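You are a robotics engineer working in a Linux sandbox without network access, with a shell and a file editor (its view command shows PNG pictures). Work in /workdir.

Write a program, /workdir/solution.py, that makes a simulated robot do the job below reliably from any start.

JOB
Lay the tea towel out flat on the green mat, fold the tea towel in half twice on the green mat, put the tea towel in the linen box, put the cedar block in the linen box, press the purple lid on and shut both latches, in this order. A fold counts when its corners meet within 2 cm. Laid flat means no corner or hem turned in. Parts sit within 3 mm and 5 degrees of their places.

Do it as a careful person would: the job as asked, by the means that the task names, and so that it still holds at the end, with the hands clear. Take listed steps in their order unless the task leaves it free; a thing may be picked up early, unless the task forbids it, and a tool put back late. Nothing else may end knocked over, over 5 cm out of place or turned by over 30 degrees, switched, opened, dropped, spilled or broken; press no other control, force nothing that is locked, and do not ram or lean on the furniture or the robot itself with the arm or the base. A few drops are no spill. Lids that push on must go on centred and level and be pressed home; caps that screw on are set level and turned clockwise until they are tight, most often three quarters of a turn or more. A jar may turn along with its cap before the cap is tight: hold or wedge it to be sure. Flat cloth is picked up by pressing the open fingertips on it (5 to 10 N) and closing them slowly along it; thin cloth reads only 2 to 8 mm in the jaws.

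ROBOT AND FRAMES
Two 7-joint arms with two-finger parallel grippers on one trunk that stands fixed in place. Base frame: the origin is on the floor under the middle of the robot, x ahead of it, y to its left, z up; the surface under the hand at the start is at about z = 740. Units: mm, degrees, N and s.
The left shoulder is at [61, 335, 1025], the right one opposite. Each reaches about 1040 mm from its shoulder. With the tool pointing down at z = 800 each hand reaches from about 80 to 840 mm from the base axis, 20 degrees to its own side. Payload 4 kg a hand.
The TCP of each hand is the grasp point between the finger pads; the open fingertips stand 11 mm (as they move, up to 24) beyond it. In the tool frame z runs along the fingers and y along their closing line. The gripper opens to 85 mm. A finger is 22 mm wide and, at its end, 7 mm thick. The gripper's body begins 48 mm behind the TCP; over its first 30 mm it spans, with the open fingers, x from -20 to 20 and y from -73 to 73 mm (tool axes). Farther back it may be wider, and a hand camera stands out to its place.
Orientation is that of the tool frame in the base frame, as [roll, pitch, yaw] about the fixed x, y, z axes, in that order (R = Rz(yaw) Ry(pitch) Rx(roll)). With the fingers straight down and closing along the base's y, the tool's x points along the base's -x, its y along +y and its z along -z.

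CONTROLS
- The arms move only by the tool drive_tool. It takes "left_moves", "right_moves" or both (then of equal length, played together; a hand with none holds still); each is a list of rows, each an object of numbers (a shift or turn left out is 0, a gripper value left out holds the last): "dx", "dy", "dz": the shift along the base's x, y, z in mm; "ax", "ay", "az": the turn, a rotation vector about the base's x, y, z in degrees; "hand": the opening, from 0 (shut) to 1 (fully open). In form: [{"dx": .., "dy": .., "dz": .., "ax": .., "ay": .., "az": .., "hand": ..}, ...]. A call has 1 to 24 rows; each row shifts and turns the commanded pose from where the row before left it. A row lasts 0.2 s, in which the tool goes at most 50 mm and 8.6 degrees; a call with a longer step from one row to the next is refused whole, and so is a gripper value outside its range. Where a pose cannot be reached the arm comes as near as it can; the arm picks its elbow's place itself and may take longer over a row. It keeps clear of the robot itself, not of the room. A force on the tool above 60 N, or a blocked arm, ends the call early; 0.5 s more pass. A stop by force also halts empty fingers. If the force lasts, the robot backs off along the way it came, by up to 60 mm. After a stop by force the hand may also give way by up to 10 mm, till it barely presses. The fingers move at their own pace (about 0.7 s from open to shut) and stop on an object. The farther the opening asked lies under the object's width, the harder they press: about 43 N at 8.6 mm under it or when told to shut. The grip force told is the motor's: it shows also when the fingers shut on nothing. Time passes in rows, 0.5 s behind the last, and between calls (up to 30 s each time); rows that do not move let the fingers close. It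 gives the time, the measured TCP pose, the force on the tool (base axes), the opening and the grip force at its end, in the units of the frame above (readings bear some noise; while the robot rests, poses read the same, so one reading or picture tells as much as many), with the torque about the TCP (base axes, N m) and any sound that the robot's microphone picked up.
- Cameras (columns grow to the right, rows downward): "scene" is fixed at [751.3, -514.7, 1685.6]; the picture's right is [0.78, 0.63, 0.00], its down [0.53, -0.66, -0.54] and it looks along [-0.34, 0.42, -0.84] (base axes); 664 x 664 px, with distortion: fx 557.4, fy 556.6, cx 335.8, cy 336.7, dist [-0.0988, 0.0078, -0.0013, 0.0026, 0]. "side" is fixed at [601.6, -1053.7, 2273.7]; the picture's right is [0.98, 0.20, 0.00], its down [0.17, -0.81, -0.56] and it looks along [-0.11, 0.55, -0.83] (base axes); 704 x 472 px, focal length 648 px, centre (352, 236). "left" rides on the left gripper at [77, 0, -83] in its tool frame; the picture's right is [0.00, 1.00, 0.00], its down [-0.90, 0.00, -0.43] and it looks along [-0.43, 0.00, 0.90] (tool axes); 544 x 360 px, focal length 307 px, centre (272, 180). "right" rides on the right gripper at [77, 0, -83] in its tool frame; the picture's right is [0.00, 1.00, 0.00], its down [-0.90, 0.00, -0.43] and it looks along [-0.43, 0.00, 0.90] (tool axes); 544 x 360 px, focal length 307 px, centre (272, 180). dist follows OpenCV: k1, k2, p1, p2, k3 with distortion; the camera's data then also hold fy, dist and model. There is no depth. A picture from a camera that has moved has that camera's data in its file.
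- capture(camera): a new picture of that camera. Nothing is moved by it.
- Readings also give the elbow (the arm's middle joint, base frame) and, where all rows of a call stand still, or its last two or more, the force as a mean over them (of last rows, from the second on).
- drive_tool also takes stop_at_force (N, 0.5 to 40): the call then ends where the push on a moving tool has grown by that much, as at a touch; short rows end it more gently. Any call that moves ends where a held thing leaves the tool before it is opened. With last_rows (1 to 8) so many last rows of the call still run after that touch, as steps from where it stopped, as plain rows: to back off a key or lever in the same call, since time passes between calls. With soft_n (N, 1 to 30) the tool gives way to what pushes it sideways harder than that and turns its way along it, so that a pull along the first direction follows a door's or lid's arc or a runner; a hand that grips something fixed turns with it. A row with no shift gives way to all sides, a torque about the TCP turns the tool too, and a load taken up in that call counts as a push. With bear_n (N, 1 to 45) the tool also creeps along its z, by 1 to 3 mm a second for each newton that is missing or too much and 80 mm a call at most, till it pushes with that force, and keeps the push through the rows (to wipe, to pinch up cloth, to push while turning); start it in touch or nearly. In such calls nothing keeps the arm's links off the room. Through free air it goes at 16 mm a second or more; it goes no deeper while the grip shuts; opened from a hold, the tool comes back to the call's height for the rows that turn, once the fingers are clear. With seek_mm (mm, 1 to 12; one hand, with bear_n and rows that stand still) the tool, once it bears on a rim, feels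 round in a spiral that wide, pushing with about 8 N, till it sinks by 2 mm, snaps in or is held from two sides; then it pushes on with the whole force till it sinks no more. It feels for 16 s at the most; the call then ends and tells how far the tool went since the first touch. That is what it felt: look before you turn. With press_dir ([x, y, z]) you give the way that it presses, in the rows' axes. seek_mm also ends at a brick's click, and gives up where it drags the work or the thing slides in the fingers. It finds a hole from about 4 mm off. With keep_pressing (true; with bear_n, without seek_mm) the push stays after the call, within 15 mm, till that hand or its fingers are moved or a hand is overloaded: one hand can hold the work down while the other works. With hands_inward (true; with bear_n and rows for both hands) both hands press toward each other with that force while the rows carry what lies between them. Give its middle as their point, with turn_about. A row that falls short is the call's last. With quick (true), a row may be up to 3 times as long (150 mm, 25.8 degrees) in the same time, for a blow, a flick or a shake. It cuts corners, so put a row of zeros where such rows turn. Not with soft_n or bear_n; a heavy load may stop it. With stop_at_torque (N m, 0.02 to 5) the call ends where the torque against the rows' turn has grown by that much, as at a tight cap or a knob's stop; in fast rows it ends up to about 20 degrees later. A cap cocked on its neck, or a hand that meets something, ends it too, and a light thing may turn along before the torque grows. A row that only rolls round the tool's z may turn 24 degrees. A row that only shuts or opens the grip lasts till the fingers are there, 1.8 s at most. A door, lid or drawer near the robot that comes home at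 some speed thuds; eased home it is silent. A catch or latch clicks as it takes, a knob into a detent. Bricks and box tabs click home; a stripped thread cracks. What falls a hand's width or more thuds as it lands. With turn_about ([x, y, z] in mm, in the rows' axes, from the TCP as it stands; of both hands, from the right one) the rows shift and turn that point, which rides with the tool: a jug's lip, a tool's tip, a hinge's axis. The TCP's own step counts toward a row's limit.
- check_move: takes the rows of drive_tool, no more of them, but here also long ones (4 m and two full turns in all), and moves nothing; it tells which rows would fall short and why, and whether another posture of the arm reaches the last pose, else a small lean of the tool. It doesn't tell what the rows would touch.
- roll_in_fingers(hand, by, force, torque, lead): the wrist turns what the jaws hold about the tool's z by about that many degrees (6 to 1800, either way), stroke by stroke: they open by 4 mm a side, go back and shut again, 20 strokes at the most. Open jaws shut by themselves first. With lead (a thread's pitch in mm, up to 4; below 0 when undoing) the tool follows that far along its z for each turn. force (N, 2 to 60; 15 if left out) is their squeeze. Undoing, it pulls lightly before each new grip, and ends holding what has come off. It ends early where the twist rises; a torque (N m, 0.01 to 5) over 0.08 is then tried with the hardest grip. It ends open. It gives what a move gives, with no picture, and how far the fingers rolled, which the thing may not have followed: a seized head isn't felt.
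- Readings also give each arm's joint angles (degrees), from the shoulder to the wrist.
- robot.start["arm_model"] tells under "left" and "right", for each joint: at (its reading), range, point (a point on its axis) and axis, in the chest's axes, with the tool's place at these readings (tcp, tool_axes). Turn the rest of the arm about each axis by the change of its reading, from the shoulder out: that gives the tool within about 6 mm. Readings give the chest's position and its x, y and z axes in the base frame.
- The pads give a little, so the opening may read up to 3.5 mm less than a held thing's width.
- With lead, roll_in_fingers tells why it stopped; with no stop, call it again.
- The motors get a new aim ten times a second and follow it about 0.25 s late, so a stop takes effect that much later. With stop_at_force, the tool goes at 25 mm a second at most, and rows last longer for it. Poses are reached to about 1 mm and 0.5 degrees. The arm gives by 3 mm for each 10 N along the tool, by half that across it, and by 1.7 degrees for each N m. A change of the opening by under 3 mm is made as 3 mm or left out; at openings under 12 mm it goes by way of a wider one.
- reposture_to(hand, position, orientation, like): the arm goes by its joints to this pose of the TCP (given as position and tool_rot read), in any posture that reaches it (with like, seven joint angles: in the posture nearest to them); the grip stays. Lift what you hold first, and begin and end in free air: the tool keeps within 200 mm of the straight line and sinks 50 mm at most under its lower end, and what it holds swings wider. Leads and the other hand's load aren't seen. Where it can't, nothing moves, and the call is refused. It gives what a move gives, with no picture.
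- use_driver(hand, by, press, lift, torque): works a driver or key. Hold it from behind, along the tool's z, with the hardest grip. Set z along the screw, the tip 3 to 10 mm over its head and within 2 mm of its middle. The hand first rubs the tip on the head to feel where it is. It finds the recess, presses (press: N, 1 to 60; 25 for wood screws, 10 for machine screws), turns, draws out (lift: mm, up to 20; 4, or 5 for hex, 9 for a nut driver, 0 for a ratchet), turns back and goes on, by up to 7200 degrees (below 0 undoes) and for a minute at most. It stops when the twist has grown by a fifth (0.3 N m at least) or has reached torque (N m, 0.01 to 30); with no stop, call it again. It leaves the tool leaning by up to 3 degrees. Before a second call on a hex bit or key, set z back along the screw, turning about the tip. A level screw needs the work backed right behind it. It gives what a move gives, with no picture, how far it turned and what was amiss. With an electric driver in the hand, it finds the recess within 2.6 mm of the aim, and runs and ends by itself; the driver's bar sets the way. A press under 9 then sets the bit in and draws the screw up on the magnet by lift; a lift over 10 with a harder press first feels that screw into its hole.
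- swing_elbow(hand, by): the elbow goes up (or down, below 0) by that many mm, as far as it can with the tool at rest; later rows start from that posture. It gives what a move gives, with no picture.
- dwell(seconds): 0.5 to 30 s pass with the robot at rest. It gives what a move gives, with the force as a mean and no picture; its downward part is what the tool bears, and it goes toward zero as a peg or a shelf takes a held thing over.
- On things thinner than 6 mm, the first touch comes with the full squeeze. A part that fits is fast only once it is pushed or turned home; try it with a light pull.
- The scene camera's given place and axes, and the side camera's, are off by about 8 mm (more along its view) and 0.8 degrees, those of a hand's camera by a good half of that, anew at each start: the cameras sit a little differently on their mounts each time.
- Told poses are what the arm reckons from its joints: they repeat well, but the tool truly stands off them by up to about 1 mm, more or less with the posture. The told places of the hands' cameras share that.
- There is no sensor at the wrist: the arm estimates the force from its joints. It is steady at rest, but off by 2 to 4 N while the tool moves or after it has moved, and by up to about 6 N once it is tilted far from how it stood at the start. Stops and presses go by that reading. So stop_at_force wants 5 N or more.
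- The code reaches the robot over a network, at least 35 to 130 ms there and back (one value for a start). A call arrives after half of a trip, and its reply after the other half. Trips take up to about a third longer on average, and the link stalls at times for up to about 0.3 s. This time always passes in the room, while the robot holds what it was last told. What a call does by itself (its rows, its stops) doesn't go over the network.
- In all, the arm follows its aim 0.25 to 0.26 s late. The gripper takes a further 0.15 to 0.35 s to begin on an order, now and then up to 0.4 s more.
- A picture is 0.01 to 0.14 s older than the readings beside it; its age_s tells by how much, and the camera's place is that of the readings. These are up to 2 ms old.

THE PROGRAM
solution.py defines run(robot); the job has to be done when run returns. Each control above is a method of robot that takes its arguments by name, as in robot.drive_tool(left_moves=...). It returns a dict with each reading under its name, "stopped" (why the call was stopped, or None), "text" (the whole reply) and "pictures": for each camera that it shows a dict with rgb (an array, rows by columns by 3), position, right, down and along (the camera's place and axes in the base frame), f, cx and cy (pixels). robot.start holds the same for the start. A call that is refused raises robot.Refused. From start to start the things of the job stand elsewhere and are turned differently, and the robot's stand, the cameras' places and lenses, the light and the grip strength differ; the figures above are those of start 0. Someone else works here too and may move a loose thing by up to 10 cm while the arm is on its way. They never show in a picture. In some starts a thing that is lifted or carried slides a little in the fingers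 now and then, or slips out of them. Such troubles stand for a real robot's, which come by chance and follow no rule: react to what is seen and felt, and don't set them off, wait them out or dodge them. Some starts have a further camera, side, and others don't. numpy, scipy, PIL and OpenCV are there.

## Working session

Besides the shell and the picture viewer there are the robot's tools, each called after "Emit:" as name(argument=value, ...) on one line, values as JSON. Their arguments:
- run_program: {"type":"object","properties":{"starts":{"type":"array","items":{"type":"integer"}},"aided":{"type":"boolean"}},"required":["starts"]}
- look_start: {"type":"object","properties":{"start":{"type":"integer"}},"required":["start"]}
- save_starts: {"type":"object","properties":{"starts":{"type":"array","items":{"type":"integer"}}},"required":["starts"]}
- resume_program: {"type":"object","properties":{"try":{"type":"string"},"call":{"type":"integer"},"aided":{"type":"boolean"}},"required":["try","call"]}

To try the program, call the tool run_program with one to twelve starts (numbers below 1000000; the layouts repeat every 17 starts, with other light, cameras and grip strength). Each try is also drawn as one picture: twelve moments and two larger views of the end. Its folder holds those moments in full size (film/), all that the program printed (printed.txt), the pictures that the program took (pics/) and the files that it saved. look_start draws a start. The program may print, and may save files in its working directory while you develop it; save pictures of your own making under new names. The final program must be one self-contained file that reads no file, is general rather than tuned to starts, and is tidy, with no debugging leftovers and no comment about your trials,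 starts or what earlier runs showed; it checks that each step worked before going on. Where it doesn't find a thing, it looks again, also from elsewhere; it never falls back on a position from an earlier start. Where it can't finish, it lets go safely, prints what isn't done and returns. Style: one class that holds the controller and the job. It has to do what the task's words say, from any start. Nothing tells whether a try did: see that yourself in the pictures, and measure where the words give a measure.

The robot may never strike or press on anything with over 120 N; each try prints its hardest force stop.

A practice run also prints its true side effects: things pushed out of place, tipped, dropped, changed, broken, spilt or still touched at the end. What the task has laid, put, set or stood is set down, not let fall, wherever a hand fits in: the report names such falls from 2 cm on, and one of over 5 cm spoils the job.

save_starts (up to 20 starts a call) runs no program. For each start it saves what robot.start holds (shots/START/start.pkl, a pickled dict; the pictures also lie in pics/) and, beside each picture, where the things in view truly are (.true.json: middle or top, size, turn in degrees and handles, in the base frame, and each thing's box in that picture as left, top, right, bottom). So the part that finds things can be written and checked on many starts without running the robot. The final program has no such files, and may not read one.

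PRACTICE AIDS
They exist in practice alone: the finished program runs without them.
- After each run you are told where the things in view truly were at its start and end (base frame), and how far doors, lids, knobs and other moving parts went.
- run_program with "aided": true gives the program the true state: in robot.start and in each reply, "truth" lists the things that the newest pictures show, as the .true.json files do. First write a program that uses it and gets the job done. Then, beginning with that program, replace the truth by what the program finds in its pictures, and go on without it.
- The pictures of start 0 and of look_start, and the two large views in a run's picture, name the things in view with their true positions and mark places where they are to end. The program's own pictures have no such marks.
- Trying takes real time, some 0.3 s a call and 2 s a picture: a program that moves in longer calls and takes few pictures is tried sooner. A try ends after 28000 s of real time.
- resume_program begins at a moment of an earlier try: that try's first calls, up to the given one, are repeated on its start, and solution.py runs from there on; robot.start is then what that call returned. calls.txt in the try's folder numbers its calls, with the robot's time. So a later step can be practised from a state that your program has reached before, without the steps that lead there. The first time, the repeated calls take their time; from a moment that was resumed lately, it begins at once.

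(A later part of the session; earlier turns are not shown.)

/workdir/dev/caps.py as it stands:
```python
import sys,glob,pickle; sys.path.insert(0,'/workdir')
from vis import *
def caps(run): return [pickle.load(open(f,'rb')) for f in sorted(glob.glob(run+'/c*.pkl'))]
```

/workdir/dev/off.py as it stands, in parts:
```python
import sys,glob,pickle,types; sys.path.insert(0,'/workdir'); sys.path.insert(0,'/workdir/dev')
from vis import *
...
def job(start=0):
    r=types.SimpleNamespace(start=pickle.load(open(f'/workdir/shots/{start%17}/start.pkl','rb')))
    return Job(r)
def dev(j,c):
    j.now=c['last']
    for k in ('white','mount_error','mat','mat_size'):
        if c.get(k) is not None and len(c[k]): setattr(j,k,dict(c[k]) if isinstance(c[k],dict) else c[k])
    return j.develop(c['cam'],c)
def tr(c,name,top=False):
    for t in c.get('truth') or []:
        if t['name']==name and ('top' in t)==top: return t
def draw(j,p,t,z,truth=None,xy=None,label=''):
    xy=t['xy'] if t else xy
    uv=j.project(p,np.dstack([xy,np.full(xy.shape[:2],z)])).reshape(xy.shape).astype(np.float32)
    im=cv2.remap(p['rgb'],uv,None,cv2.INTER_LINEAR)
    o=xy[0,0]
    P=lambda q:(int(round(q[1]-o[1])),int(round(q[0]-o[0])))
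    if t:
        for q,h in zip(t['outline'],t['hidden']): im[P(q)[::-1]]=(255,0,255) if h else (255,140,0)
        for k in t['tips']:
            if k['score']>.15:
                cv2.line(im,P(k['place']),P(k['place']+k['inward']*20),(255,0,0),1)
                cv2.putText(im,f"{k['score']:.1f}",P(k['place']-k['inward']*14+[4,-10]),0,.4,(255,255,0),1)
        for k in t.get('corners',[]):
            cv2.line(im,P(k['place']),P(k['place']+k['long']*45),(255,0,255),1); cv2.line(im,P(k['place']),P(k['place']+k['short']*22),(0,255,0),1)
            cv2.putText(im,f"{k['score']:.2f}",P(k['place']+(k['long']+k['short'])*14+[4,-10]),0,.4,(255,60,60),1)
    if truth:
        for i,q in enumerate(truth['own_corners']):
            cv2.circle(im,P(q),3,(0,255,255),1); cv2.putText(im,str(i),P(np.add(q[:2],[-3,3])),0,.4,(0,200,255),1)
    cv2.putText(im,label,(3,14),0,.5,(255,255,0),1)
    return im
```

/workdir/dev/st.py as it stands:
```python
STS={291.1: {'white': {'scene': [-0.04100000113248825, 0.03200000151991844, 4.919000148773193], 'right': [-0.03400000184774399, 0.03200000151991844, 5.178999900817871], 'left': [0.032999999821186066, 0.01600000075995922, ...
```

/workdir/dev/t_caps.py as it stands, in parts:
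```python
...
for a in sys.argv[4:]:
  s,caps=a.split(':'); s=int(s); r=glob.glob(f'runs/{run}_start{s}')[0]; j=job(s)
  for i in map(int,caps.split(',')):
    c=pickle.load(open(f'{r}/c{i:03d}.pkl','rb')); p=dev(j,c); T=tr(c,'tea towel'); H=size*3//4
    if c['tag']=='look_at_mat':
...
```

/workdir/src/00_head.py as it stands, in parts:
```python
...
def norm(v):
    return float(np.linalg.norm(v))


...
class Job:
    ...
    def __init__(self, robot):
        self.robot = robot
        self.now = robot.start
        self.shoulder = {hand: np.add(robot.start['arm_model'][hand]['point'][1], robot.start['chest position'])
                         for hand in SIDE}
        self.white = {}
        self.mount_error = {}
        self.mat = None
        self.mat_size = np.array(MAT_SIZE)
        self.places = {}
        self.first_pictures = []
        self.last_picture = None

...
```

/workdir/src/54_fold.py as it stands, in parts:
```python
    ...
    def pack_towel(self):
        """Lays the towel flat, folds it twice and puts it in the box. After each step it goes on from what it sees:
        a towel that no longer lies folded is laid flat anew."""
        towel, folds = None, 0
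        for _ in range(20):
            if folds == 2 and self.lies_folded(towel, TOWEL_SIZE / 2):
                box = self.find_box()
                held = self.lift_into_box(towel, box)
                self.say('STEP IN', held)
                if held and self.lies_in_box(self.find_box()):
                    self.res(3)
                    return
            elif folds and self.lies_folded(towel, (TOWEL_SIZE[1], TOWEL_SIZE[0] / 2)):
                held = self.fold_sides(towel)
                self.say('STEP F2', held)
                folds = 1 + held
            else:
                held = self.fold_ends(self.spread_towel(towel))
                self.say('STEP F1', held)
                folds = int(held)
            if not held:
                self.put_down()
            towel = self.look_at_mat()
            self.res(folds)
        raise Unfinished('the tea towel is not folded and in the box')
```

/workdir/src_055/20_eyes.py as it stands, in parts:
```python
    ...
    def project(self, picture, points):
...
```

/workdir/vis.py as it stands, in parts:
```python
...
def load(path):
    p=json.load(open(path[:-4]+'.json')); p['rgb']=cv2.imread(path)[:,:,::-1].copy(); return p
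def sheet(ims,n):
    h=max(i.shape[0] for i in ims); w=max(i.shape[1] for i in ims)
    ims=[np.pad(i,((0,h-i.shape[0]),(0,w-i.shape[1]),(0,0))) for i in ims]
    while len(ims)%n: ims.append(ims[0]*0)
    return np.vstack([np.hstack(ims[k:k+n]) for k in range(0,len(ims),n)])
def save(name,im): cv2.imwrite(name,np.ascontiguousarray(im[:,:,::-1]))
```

View /workdir/v/a.png

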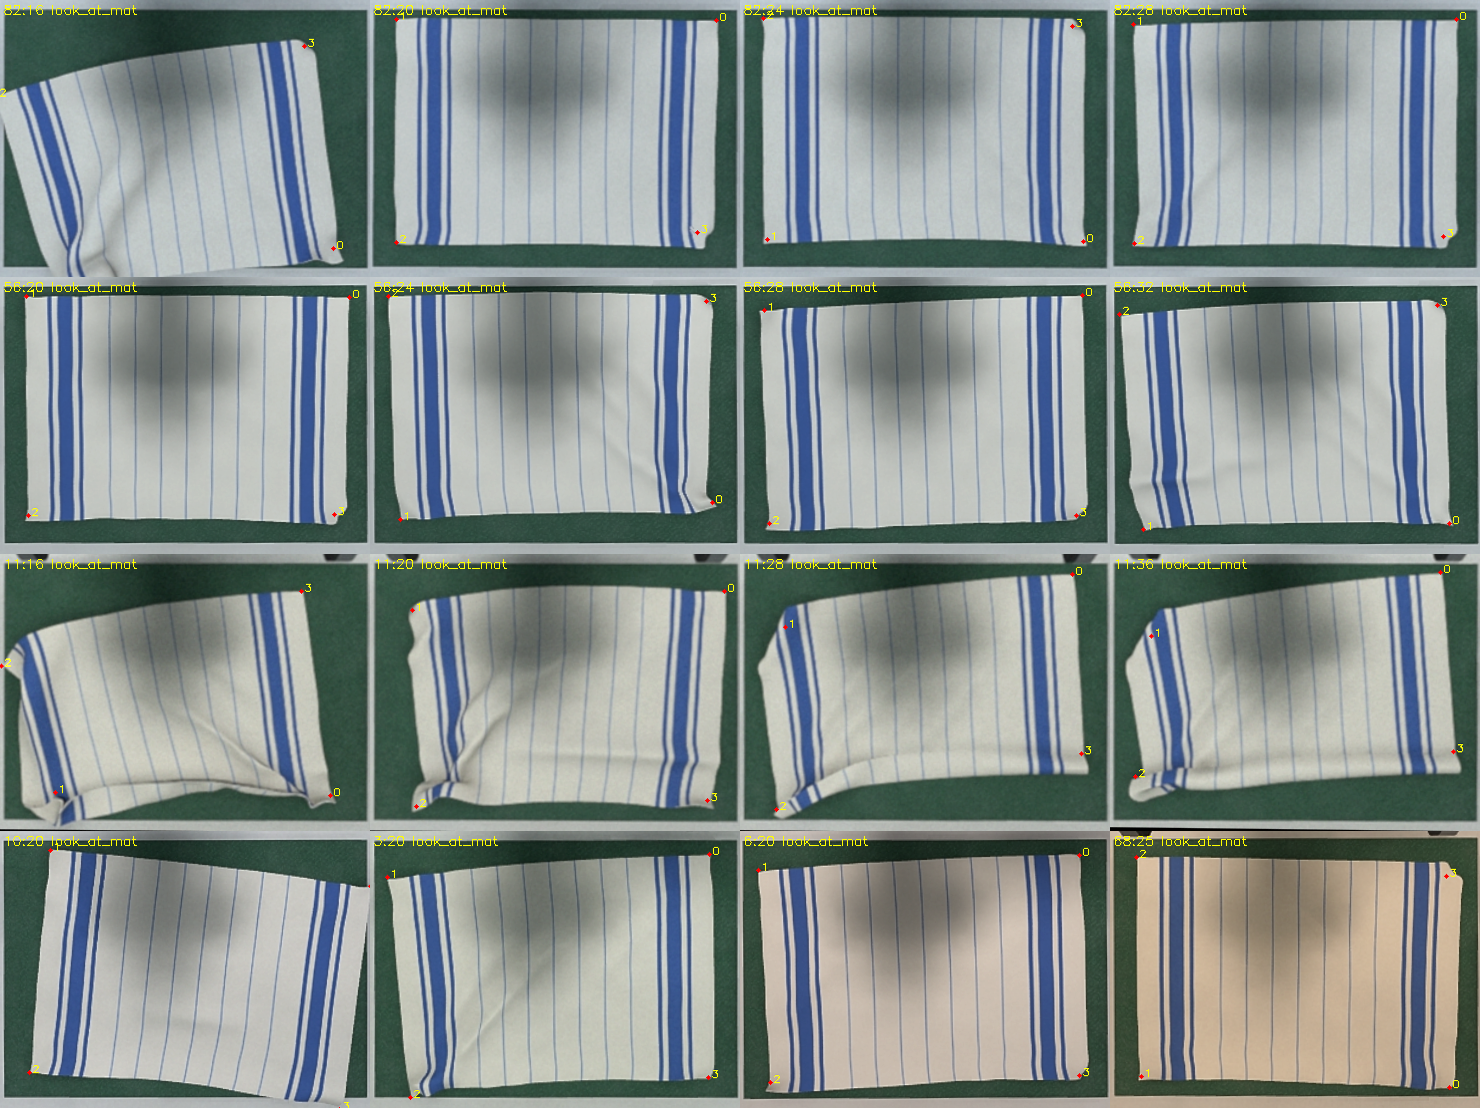

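```bash
cd /workdir; cat > dev/t_corner.py <<'E'
import sys,re; sys.path.insert(0,'/workdir/dev')
from off import *
# t_corner.py RUN corner lastcap starts... : the corner in every hand picture that shows it
run=sys.argv[1]; k=int(sys.argv[2]); last=int(sys.argv[3]); rows=[]; N=11
for s in map(int,sys.argv[4:]):
    r=f'runs/{run}_start{s}'; j=job(s); row=[]
    for i in range(9,last+1):
        c=pickle.load(open(f'{r}/c{i:03d}.pkl','rb')); T=tr(c,'tea towel')
        if not T: continue
        p=dev(j,c); q=np.array(T['own_corners'][k],float); u=j.project(p,q)[0]; h,w=c['rgb'].shape[:2]
        if not(0<u[0]<w and 0<u[1]<h) or c['cam']=='scene': continue
        a=int(40*c['f']/np.linalg.norm(q-c['position'])); im=cv2.getRectSubPix(c['rgb'],(2*a,2*a),tuple(map(float,u))); im=cv2.resize(im,(130,130),interpolation=cv2.INTER_CUBIC)
        im=np.clip(im*(215/max(1,np.percentile(im,95))),0,255).astype(np.uint8); cv2.circle(im,(65,65),1,(255,0,0),-1); cv2.putText(im,f"{s}:{i} {c['tag'][:6]} h{int(q[2]-744)}",(2,11),0,.36,(255,255,0),1); row.append(im)
    row=row[:N]; rows+=row+[row[0]*0]*(N-len(row))
save('v/a.png',sheet(rows,N))
E
python3 dev/t_corner.py 056 3 25 82 56 68 6 1 16 3 10
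```

```text
(no output)
```

View /workdir/v/a.png

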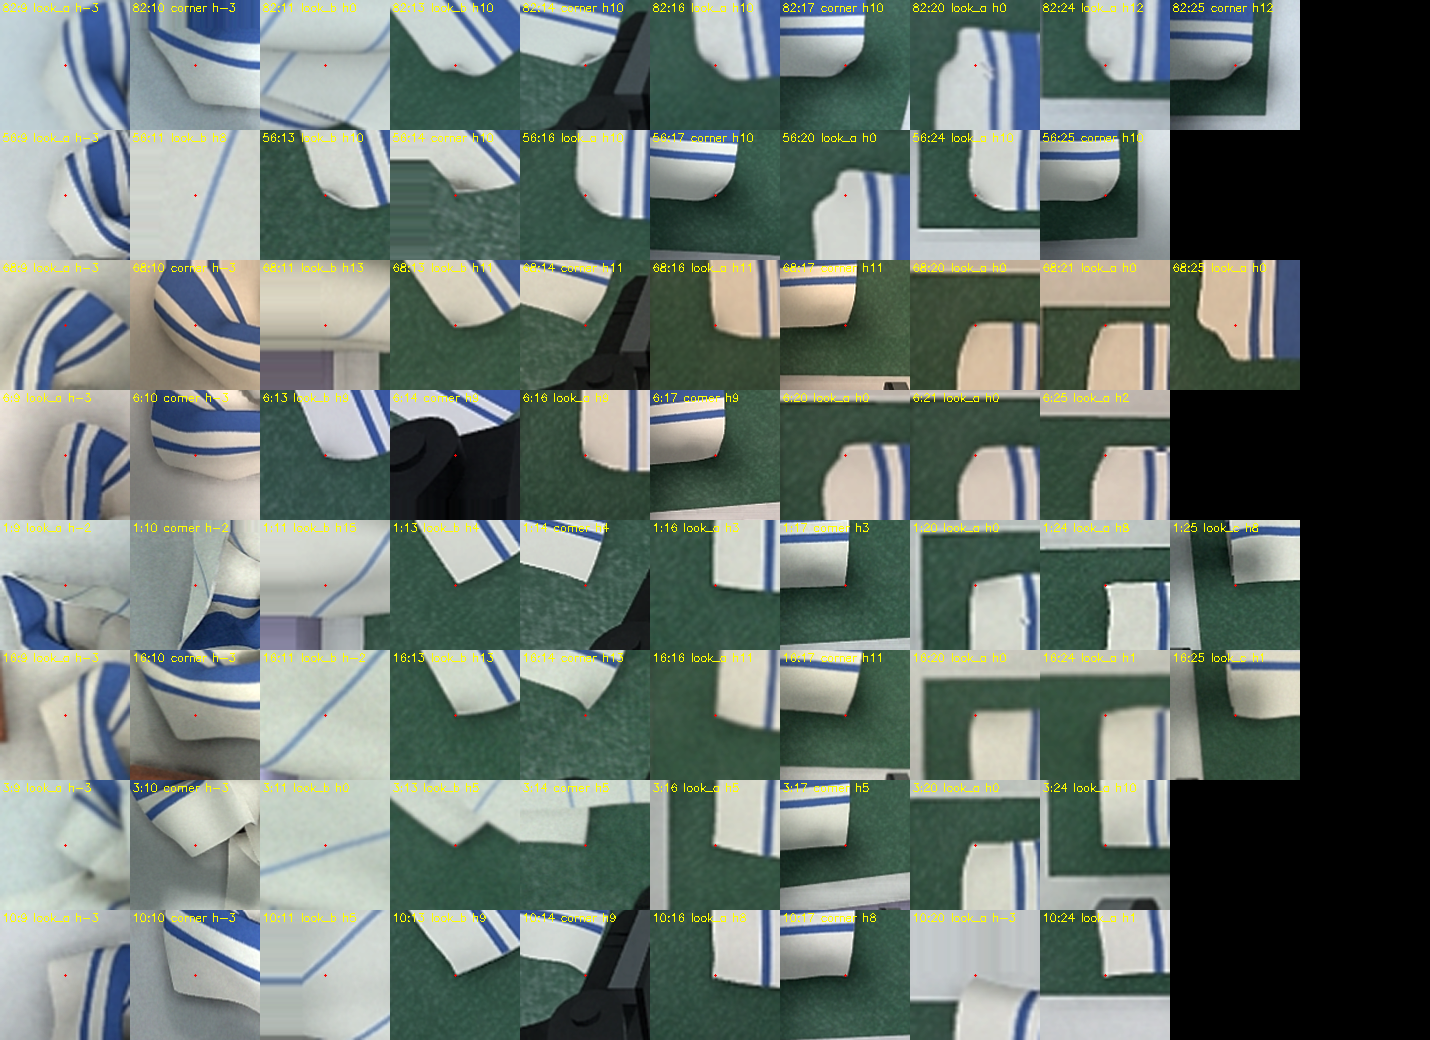

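```bash
cd /workdir && wc -l src/*.py && cat mk.sh
```

```text
   95 src/00_head.py
  152 src/10_arms.py
  133 src/20_eyes.py
   79 src/30_mat.py
  116 src/40_towelsee.py
  206 src/50_cloth.py
  224 src/52_spread.py
  156 src/54_fold.py
  136 src/60_things.py
   71 src/70_pack.py
  186 src/75_lid.py
 1554 total
#!/bin/sh
cd /workdir; cat src/[0-8]*.py dev/devjob.py dev/st.py dev/$1.py > solution.py; python3 -m py_compile solution.py; date
```

```bash
cd /workdir && cat src/00_head.py src/10_arms.py
```

```text
"""Spreads and folds a tea towel, packs it into the linen box with a cedar block and latches the lid.

A pose is an array [x, y, z, yaw, lean_x, lean_y]. With yaw 0 the fingers close along the base's y
and the hand camera looks ahead; the lean (degrees) tips the fingers from straight down toward x and y.
Pictures are judged by their tone: warmth (log R/B), greenness and log brightness, all against the table.
"""
import itertools
import math

import cv2
import numpy as np
from scipy import ndimage
from scipy.optimize import least_squares
from scipy.spatial.transform import Rotation

SIDE = {'left': 1, 'right': -1}
TABLE_Z = 740.0
MAT_Z = TABLE_Z + 3
MAT_SIZE = (320.0, 450.0)
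CAMERA_AT = np.array([77.0, 0.0, -83.0])
CAMERA_DIP = 25.5
UPPER_ARM, FOREARM, WRIST_TO_TCP = 420.8, 314.4, 309.5
TOWEL_SIZE, PINCH_WIDTH, SWEEP_WIDTH = np.array([392.0, 275.0]), 44.0, 48.0
BLOCK_SIZE = (50.0, 30.0, 18.0)
LID_SIZE, LID_ROUNDING, HANDLE_SIZE, HANDLE_HEIGHT = (290.0, 220.0), 42.0, (124.0, 26.0), 13.5
RIM_Z, LID_HOME_Z, LATCH_Z = TABLE_Z + 70, TABLE_Z + 71, TABLE_Z + 45
LATCH_REACH, LATCH_SHUT = 181.0, 156.0


class Unfinished(Exception):
    """A step of the job could not be done."""


def unit(v):
    v = np.asarray(v, float)
    return v / (np.linalg.norm(v) + 1e-12)


def norm(v):
    return float(np.linalg.norm(v))


def heading(v):
    return math.degrees(math.atan2(v[1], v[0]))


def toward(degrees):
    return np.array([math.cos(math.radians(degrees)), math.sin(math.radians(degrees))])


def wrap(degrees, period=360.0):
    return (degrees + period / 2) % period - period / 2


def turn2(degrees):
    return np.column_stack([toward(degrees), toward(degrees + 90)])


def tool_axes(yaw, lean):
    tip = Rotation.from_rotvec([lean[1], -lean[0], 0], degrees=True)
    return (tip * Rotation.from_euler('z', yaw, degrees=True)).as_matrix() @ np.diag([-1.0, 1.0, -1.0])


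def other(hand):
    return 'right' if hand == 'left' else 'left'


def finger_length(width):
    """How far the fingertips stand beyond the TCP at an opening."""
    return float(np.interp(width, (0, 20, 36, 44, 60, 85), (24.1, 23.9, 22.8, 21.8, 19, 11)))


def shifted(pose, dx=0.0, dy=0.0, dz=0.0):
    return pose + [dx, dy, dz, 0, 0, 0]


class Job:
    """The controller of both arms, the eyes, and the steps of the job."""

    def __init__(self, robot):
        self.robot = robot
        self.now = robot.start
        self.shoulder = {hand: np.add(robot.start['arm_model'][hand]['point'][1], robot.start['chest position'])
                         for hand in SIDE}
        self.white = {}
        self.mount_error = {}
        self.mat = None
        self.mat_size = np.array(MAT_SIZE)
        self.places = {}
        self.first_pictures = []
        self.last_picture = None

    def say(self, *words):
        print(*words)

    # ---------------------------------------------------------------- arms

    def pose(self, hand):
        """The measured pose, with the yaw counted as the wrist is wound."""
        place = np.array(self.now[hand + '_position'], float)
        axes = Rotation.from_euler('xyz', self.now[hand + '_tool_rot'], degrees=True).as_matrix()
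        lean = unit(axes[:2, 2]) * math.degrees(math.acos(min(1.0, -axes[2, 2])))
        yaw = -heading(tool_axes(0, lean).T @ axes[:, 0])
        wound = self.bearing(hand, place) + SIDE[hand] * (180 - self.now[hand + '_joint angles'][6])
        return np.r_[place, wound + wrap(yaw - wound), lean]

    def opening(self, hand):
        return self.now[hand + '_gripper_width']

    def force(self, hand):
        return np.array(self.now[hand + '_ft_force'], float)

    def bearing(self, hand, place):
        return heading(np.asarray(place)[:2] - self.shoulder[hand][:2])

    def winding(self, hand, place, yaw):
        """How far the wrist stands from the middle of its range at this yaw."""
        return wrap(yaw - self.bearing(hand, place) - SIDE[hand] * 175)

    def reaches(self, hand, place, lean):
        fingers = tool_axes(0, lean)[:, 2]
        span = np.asarray(place) - WRIST_TO_TCP * fingers - self.shoulder[hand]
        length = norm(span)
        if not 258 < length < 718:
            return False
        rise = math.atan2(span[2], norm(span[:2])) - math.acos(
            (length ** 2 + FOREARM ** 2 - UPPER_ARM ** 2) / (2 * length * FOREARM))
        forearm = np.r_[unit(span[:2]) * math.cos(rise), math.sin(rise)]
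        return forearm @ fingers > math.cos(math.radians(110))

    def least_lean(self, hand, place, way=None, most=60, base=0.0):
        """The lean nearest to `base`, along `way` from it, with which the hand reaches the place, or None."""
        way = toward(self.bearing(hand, place)) if way is None else way
        for degrees in sorted(range(-most, most + 1, 2), key=abs):
            if self.reaches(hand, place, base + way * degrees):
                return base + way * degrees
        return None

    def aim(self, hand, place, yaw, lean=None):
        """A pose at the place; without a lean it leans as little as the arm's reach allows."""
        if lean is None:
            lean = self.least_lean(hand, place)
        if lean is None:
            raise Unfinished('a place is out of reach')
        return np.r_[place, self.bearing(hand, place) + SIDE[hand] * 175 + self.winding(hand, place, yaw), lean]

    def drive(self, rows, **options):
        """Plays rows, given by hand; tells whether nothing stopped them."""
        self.now = self.robot.drive_tool(**{hand + '_moves': part for hand, part in rows.items()}, **options)
        return not self.now['stopped']

    def move(self, ways, opening=None, step=45.0, settle=0, **options):
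        """Moves hands together through their poses; tells whether they all arrived."""
        ways = {hand: np.atleast_2d(np.array(way, float)) for hand, way in ways.items()}
        paths = {hand: [self.pose(hand)] for hand in ways}
        for leg in range(max(map(len, ways.values()))):
            change = {hand: way[min(leg, len(way) - 1)] - paths[hand][-1] for hand, way in ways.items()}
            count = max(math.ceil(max(norm(c[:3]) / step, norm(c[3:]) / 8, 0.01)) for c in change.values())
            for hand, path in paths.items():
                path += [path[-1] + change[hand] * (k + 1) / count for k in range(count)]
        for path in paths.values():
            path += [path[-1]] * settle
        for first in range(0, len(path) - 1, 24):
            parts = {hand: path[first:first + 25] for hand, path in paths.items()}
            rows = {hand: [self.row(a, b) for a, b in zip(part, part[1:])] for hand, part in parts.items()}
            for hand in rows:
                width = opening.get(hand) if isinstance(opening, dict) else opening
                if width is not None:
                    rows[hand][0]['hand'] = min(1.0, width / 85)
            if not (self.drive(rows, **options) and all(self.is_at(hand, part[-1]) for hand, part in parts.items())):
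                return False
        return True

    def is_at(self, hand, pose):
        error = self.pose(hand) - pose
        return norm(error[:3]) < 10 and norm(error[3:]) < 5

    @staticmethod
    def row(a, b):
        turn = Rotation.from_matrix(tool_axes(b[3], b[4:]) @ tool_axes(a[3], a[4:]).T).as_rotvec(degrees=True)
        return dict(zip(('dx', 'dy', 'dz', 'ax', 'ay', 'az'), map(float, (*(b - a)[:3], *turn))))

    def travel(self, ways, **options):
        """Moves through free air; a hand that falls short is sent on once more."""
        if self.move(ways, **options):
            return True
        ends = {hand: np.atleast_2d(way)[-1] for hand, way in ways.items()}
        return all([self.move({hand: end}) for hand, end in ends.items()])

    def lift(self, hands, height, **options):
        return self.move({hand: shifted(self.pose(hand), dz=height) for hand in hands}, **options)

    def grip(self, hands, width):
        self.drive({hand: [{'hand': min(1.0, width / 85)}] for hand in hands})

    def rest_pose(self, hand):
        """A pose out at the side that leaves room for the other arm."""
        return self.aim(hand, [370, SIDE[hand] * 600, TABLE_Z + 290], SIDE[hand] * 200, (10, SIDE[hand] * 8))

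    def above(self, hand, pose, height):
        """A pose over the given one, drawn toward the middle of the arm's reach as far as that asks."""
        over = shifted(pose, dz=height)
        way = toward(self.bearing(hand, pose)) * (-10 if norm(pose[:2] - self.shoulder[hand][:2]) > 400 else 10)
        for _ in range(15):
            if not self.reaches(hand, over[:3], over[4:]):
                over[:2] += way
        return over

    def level(self, hand):
        """The pose that the hand has, lifted to a height at which it clears all that is on the table."""
        pose = self.pose(hand)
        return self.above(hand, pose, max(0.0, TABLE_Z + 150 - pose[2]))

    def send(self, poses, loaded=False, **options):
        """Takes hands to poses over all that is on the table."""
        arrived = self.travel({hand: [self.level(hand), pose] for hand, pose in poses.items()}, **options)
        for hand, pose in poses.items():
            if self.now[hand + '_joint angles'][1] < -20 and not loaded and (not arrived or pose[2] < TABLE_Z + 180):
                out = pose[:2] - self.shoulder[hand][:2]
                place = self.shoulder[hand][:2] + unit(out) * np.clip(norm(out), 330, 600)
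                self.unwind(hand, np.r_[place, TABLE_Z + 230, pose[3], 0, 0])
                arrived = self.travel({hand: pose})
        return arrived

    def go(self, poses, **options):
        """Sends hands to poses; a hand without a pose makes room."""
        return self.send({hand: poses.get(hand, self.rest_pose(hand)) for hand in SIDE}, **options)

    def at_tip(self, hand, tip, yaw, lean, width):
        """The pose that puts the point between the fingertips at `tip`."""
        return self.aim(hand, np.asarray(tip, float) - finger_length(width) * tool_axes(yaw, lean)[:, 2], yaw, lean)

    def nearer_hand(self, place):
        return 'left' if place[1] > -60 else 'right'

    def unwind(self, hand, pose):
        """Takes the arm to a pose in its working posture: elbow up and ahead, the wrist wound as the yaw says."""
        self.travel({hand: self.above(hand, self.pose(hand), max(0.0, pose[2] - self.pose(hand)[2]))})
        turn = Rotation.from_matrix(tool_axes(pose[3], pose[4:])).as_euler('xyz', degrees=True)
        like = [-SIDE[hand] * self.bearing(hand, pose), 25, 0, 100, 0, 70, 5 - SIDE[hand] * self.winding(hand, pose, pose[3])]
        self.say('unwind', hand, self.now[hand + '_joint angles'], like)
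        try:
            self.now = self.robot.reposture_to(hand=hand, position=pose[:3].tolist(), orientation=turn.tolist(), like=like)
        except self.robot.Refused:
            self.say('refused')
            self.travel({hand: pose})
        self.say('unwound', self.now[hand + '_joint angles'])
```

```bash
cd /workdir && cat src/50_cloth.py
```

```text
    # ---------------------------------------------------------------- handling cloth

    def plan_pinch(self, hand, xy, closing, swing=0.0, slants=(0, 15, -15, 30, -30)):
        """The pose at which the open fingertips stand round xy and close along the heading `closing`, with room in
        the wrist to turn on by `swing`, or None. It leans only across that line, so that both fingers touch."""
        z = (MAT_Z if self.over_mat(xy) else TABLE_Z) + 2
        plans = []
        for slant, quarter in itertools.product(slants, (90, -90)):
            yaw = closing + slant + quarter
            wound = max(abs(self.winding(hand, xy, yaw) + turn) for turn in (0, swing))
            lean = self.least_lean(hand, np.r_[xy, z + 30], toward(yaw), 24)
            if lean is not None and wound < 160:
                tip = np.r_[xy + unit(lean) * min(6, norm(lean)), z + 0.19 * norm(lean)]
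                plans.append((abs(slant) + norm(lean) + 0.05 * wound, self.at_tip(hand, tip, yaw, lean, PINCH_WIDTH)))
        return min(plans, key=lambda plan: plan[0])[1] if plans else None

    def plan_corner(self, hand, corner, goal):
        """The pose that pinches a corner, closing along its long edge, and the yaw with which the hand
        then has that edge run along the heading `goal`; None if the hand can't do that."""
        swing = wrap(goal - heading(corner['long']))
        pose = self.plan_pinch(hand, corner['place'] + corner['long'] * 27 + corner['short'] * 12, heading(corner['long']), swing)
        return None if pose is None else (pose, pose[3] + swing)

    def plan_tip(self, hand, tip, goal):
        """The same for a bunched tip, taken between the fingers; `goal` is the heading for the way into the cloth."""
        swing = wrap(goal - heading(tip['inward']))
        pose = self.plan_pinch(hand, tip['place'] + tip['inward'] * 24, heading(tip['inward']) + 90, swing)
        return None if pose is None else (pose, pose[3] + swing)

    def hover(self, poses):
        """Takes the hands, opened for a pinch, over their poses."""
        self.send({hand: self.above(hand, pose, 105) for hand, pose in poses.items()}, opening=PINCH_WIDTH)

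    def corners_below(self, hand, place, half):
        return self.see_corners(self.shoot(hand), place, (half, half), MAT_Z + 2 * self.over_mat(place))

    @staticmethod
    def same_corner(corner, found, within):
        """The one of the corners found that lies like the given one, or None."""
        return next((new for new in found if norm(new['place'] - corner['place']) < within
                     and min(new['long'] @ corner['long'], new['short'] @ corner['short']) > 0.7), None)

    def corner_again(self, hand, corner, within):
        """The same corner as the hovering hand sees it now, or else as it was seen before."""
        return self.same_corner(corner, self.corners_below(hand, corner['place'], within + 60), within) or corner

    def press(self, hands, force, rows=7):
        self.drive({hand: [{}] * rows for hand in hands}, bear_n=force, press_dir=[0, 0, -1])

    def shut(self, hands):
        """Waits till the shutting fingers squeeze."""
        for _ in range(5):
            if min(self.now[hand + '_gripper_force'] for hand in hands) < 15:
                self.drive({hand: [{'hand': 0}] for hand in hands})

    def pinch(self, poses):
        """Presses the open fingertips on the cloth, shuts them slowly along it and lifts them a little;
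        tells whether all hands hold it."""
        self.move({hand: shifted(pose, dz=6) for hand, pose in poses.items()}, opening=PINCH_WIDTH, step=25)
        self.press(poses, 7)
        widths = [*np.arange(PINCH_WIDTH, 12, -6), 0]
        rows = [{'dx': 0.3 * (-1) ** k, 'dz': finger_length(b) - finger_length(a), 'hand': float(b / 85)}
                for k, (a, b) in enumerate(zip(widths, widths[1:]))]
        self.drive({hand: rows + [{}] * 3 for hand in poses})
        self.shut(poses)
        self.trace('pinched', poses)
        self.lift(poses, 15, step=8)
        self.trace('lifted', poses)
        return all(map(self.holds_cloth, poses))

    def pinch_firmly(self, poses, inward):
        """Pinches; a hand that comes up empty tries again, farther along its way into the cloth."""
        for depth in (0, 7, 14):
            if self.pinch({hand: shifted(pose, *inward[hand] * depth) for hand, pose in poses.items()}):
                return True
            poses = {hand: pose for hand, pose in poses.items() if not self.holds_cloth(hand)}
            self.lift(poses, 10)
            self.grip(poses, PINCH_WIDTH)
        return False

    def plan_sweep(self, hand, edge, inward, rise, stance):
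        """Poses, each with its opening, in which the inner finger rests on the cloth, `rise` higher than the outer
        one, while that slides over the mat and gathers the edge with all its layers. The hand has about the yaw
        of `stance`, and that part of its lean which lies along the edge."""
        yaw = stance[0] + wrap(heading(inward) + 90 - stance[0], 180)
        along = toward(yaw)
        across = self.least_lean(hand, np.r_[edge + inward * 15, MAT_Z + 24], along, 24, along * (along @ stance[1:]))
        if across is None:
            raise Unfinished("the towel's edge is out of reach")
        way = []
        for opening in (*np.arange(SWEEP_WIDTH, 12, -6), 0):
            tip = np.r_[edge + inward * (SWEEP_WIDTH - 4 - max(opening, 6) / 2), MAT_Z + 3 + rise / 2 + 0.19 * norm(across)]
            lean = across + inward * math.degrees(math.asin(rise / (max(opening, 14) + 7)))
            way.append((self.at_tip(hand, tip, yaw, lean, opening), opening))
        return way

    def sweep(self, ways):
        """Moves hands and fingers through such ways."""
        self.drive({hand: [dict(self.row(a, b), hand=float(opening / 85)) for (a, _), (b, opening) in zip(way, way[1:])] + [{}] * 3
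                    for hand, way in ways.items()})
        for hand, way in ways.items():
            if abs(self.opening(hand) - way[-1][1]) > 13:
                self.grip([hand], way[-1][1])

    def gather_edge(self, edges, inward, rise):
        """Sweeps up the edge over which the hands hover, and lifts it. A hand that sees a layer stay on the mat
        sets its part back and sweeps again. Tells whether all layers came."""
        todo = list(edges)
        for depth in (0, 6, 3):
            ways = {hand: self.plan_sweep(hand, edges[hand] + inward[hand] * depth, inward[hand], rise, self.pose(hand)[3:])
                    for hand in todo}
            self.move({hand: shifted(way[0][0], dz=15) for hand, way in ways.items()}, step=25, opening=SWEEP_WIDTH)
            self.move({hand: shifted(way[0][0], dz=-3) for hand, way in ways.items()}, step=6)
            self.press(ways, 9, 5)
            self.sweep(ways)
            self.trace('swept', ways)
            self.move({hand: [shifted(way[-1][0], *inward[hand] * on, z) for on, z in ((10, 28), (32, 58))]
                       for hand, way in ways.items()}, step=14)
            todo = [hand for hand in todo if not self.holds_cloth(hand) or rise > 1 and self.layer_left(hand, edges[hand], inward[hand])]
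            if not todo:
                return True
            self.say('LAYER LEFT', todo, [self.opening(hand) for hand in todo])
            self.move({hand: [shifted(ways[hand][-1][0], *inward[hand] * on, z) for on, z in ((10, 28), (0, 3))] for hand in todo}, step=14)
            self.sweep({hand: ways[hand][::-1] for hand in todo})
        return False

    def layer_left(self, hand, edge, inward):
        """Whether cloth still lies where the lifted edge was."""
        xy = edge + self.grid((28, 0), (20, 10)) @ turn2(heading(inward)).T
        tone, seen = self.sample(self.shoot(hand), xy, MAT_Z + 5)
        self.say('covered', hand, 100 * np.mean(seen & ~self.shows('mat', tone)), 100 * seen.mean())
        return np.mean(seen & ~self.shows('mat', tone)) > 0.3

    def unroll_hem(self, outward, length):
        """Lets go of a hem that lies rolled on top. The fingers open ahead only, and the rear one strokes the roll outward."""
        self.grip(SIDE, 13)
        steps = [(5, 22), (5, 30)] + [((length - 10) / 4, 30)] * 4
        self.drive({hand: [{'dx': float(outward[0] * on), 'dy': float(outward[1] * on), 'dz': -0.5, 'hand': width / 85}
                           for on, width in steps] for hand in SIDE})
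        self.peek('sprung')
        self.move({hand: self.above(hand, self.pose(hand), 110) for hand in SIDE}, step=25)

    def holds_cloth(self, hand):
        return 0.6 < self.opening(hand) < 24 and self.now[hand + '_gripper_force'] > 2

    def span(self):
        return norm(self.pose('left')[:2] - self.pose('right')[:2])

    def draw_taut(self, longest):
        """Moves the hands apart till the cloth between them pulls, and returns their span."""
        way = unit(self.pose('left')[:2] - self.pose('right')[:2]) * max(1.0, longest - self.span()) / 2
        self.move({hand: shifted(self.pose(hand), *(side * way)) for hand, side in SIDE.items()}, step=4, stop_at_force=4)
        self.trace('taut')
        return self.span()

    def holding(self, hand, tip, yaw, lean=0.0):
        """The pose that has the shut fingertips at `tip`, with the wrist wound to that yaw, and as near to
        that lean as the arm's reach allows."""
        lean = self.least_lean(hand, np.add(tip, [0, 0, finger_length(0)]), base=lean)
        if lean is None:
            raise Unfinished('a place is out of reach')
        return np.r_[tip - finger_length(0) * tool_axes(yaw, lean)[:, 2], yaw, lean]

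    def stations(self, yaws, line, course, origin, splay=None):
        """The poses of hands that carry cloth along a course. A station is x, y, z from the origin (an x, y and
        heading); the left fingertips stand off it by half of `line`, the right ones by as much the other way.
        With `splay`, the wrists lean apart by so many degrees."""
        line = turn2(origin[2]) @ line
        return {hand: [self.holding(hand, np.r_[origin[:2] + turn2(origin[2]) @ [x, y] + SIDE[hand] * line / 2, MAT_Z + z],
                                    yaw, -SIDE[hand] * unit(line) * splay[hand] if splay else 0.0)
                       for x, y, z in course] for hand, yaw in yaws.items()}

    def follow(self, ways, step):
        """Carries cloth through poses; hands that fall short go on from where they are. Tells whether they came
        to the end with the cloth."""
        for _ in range(4):
            arrived = self.move(ways, step=step)
            if arrived or not all(map(self.holds_cloth, ways)):
                break
            hand, way = next(iter(ways.items()))
            place = self.pose(hand)[:3]
            detours = [norm(place - a[:3]) + norm(place - b[:3]) - norm(a[:3] - b[:3]) for a, b in zip(way, way[1:])]
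            ahead = int(np.argmin(detours)) + 1 if detours and min(detours) < 15 else 0
            ways = {hand: way[ahead:] for hand, way in ways.items()}
        return arrived and all(map(self.holds_cloth, ways))

    def carry(self, yaws, line, course, step=35):
        """Carries cloth along a course over the mat."""
        return self.follow(self.stations(yaws, line, course, self.mat), step)

    def release(self, hands, width=24):
        self.grip(hands, width)
        self.move({hand: self.above(hand, self.pose(hand), 90) for hand in hands}, step=25)

    def put_down(self):
        """Sets down on the mat whatever cloth the hands hold, and takes them away."""
        hands = [hand for hand in SIDE if self.holds_cloth(hand)]
        self.say('put down', hands)
        if len(hands) == 1 and self.pose(hands[0])[2] > MAT_Z + 70:
            hand, side = hands[0], SIDE[hands[0]]
            self.send({other(hand): self.rest_pose(other(hand))})
            self.carry({hand: self.pose(hand)[3]}, (0, 0), [(0, -side * 60, self.pose(hand)[2] - MAT_Z - 24), (0, side * 150, 25)])
        elif hands:
            self.travel({hand: shifted(self.pose(hand), dz=min(0.0, MAT_Z + 50 - self.pose(hand)[2])) for hand in hands})
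        self.release(hands or list(SIDE), PINCH_WIDTH)
```

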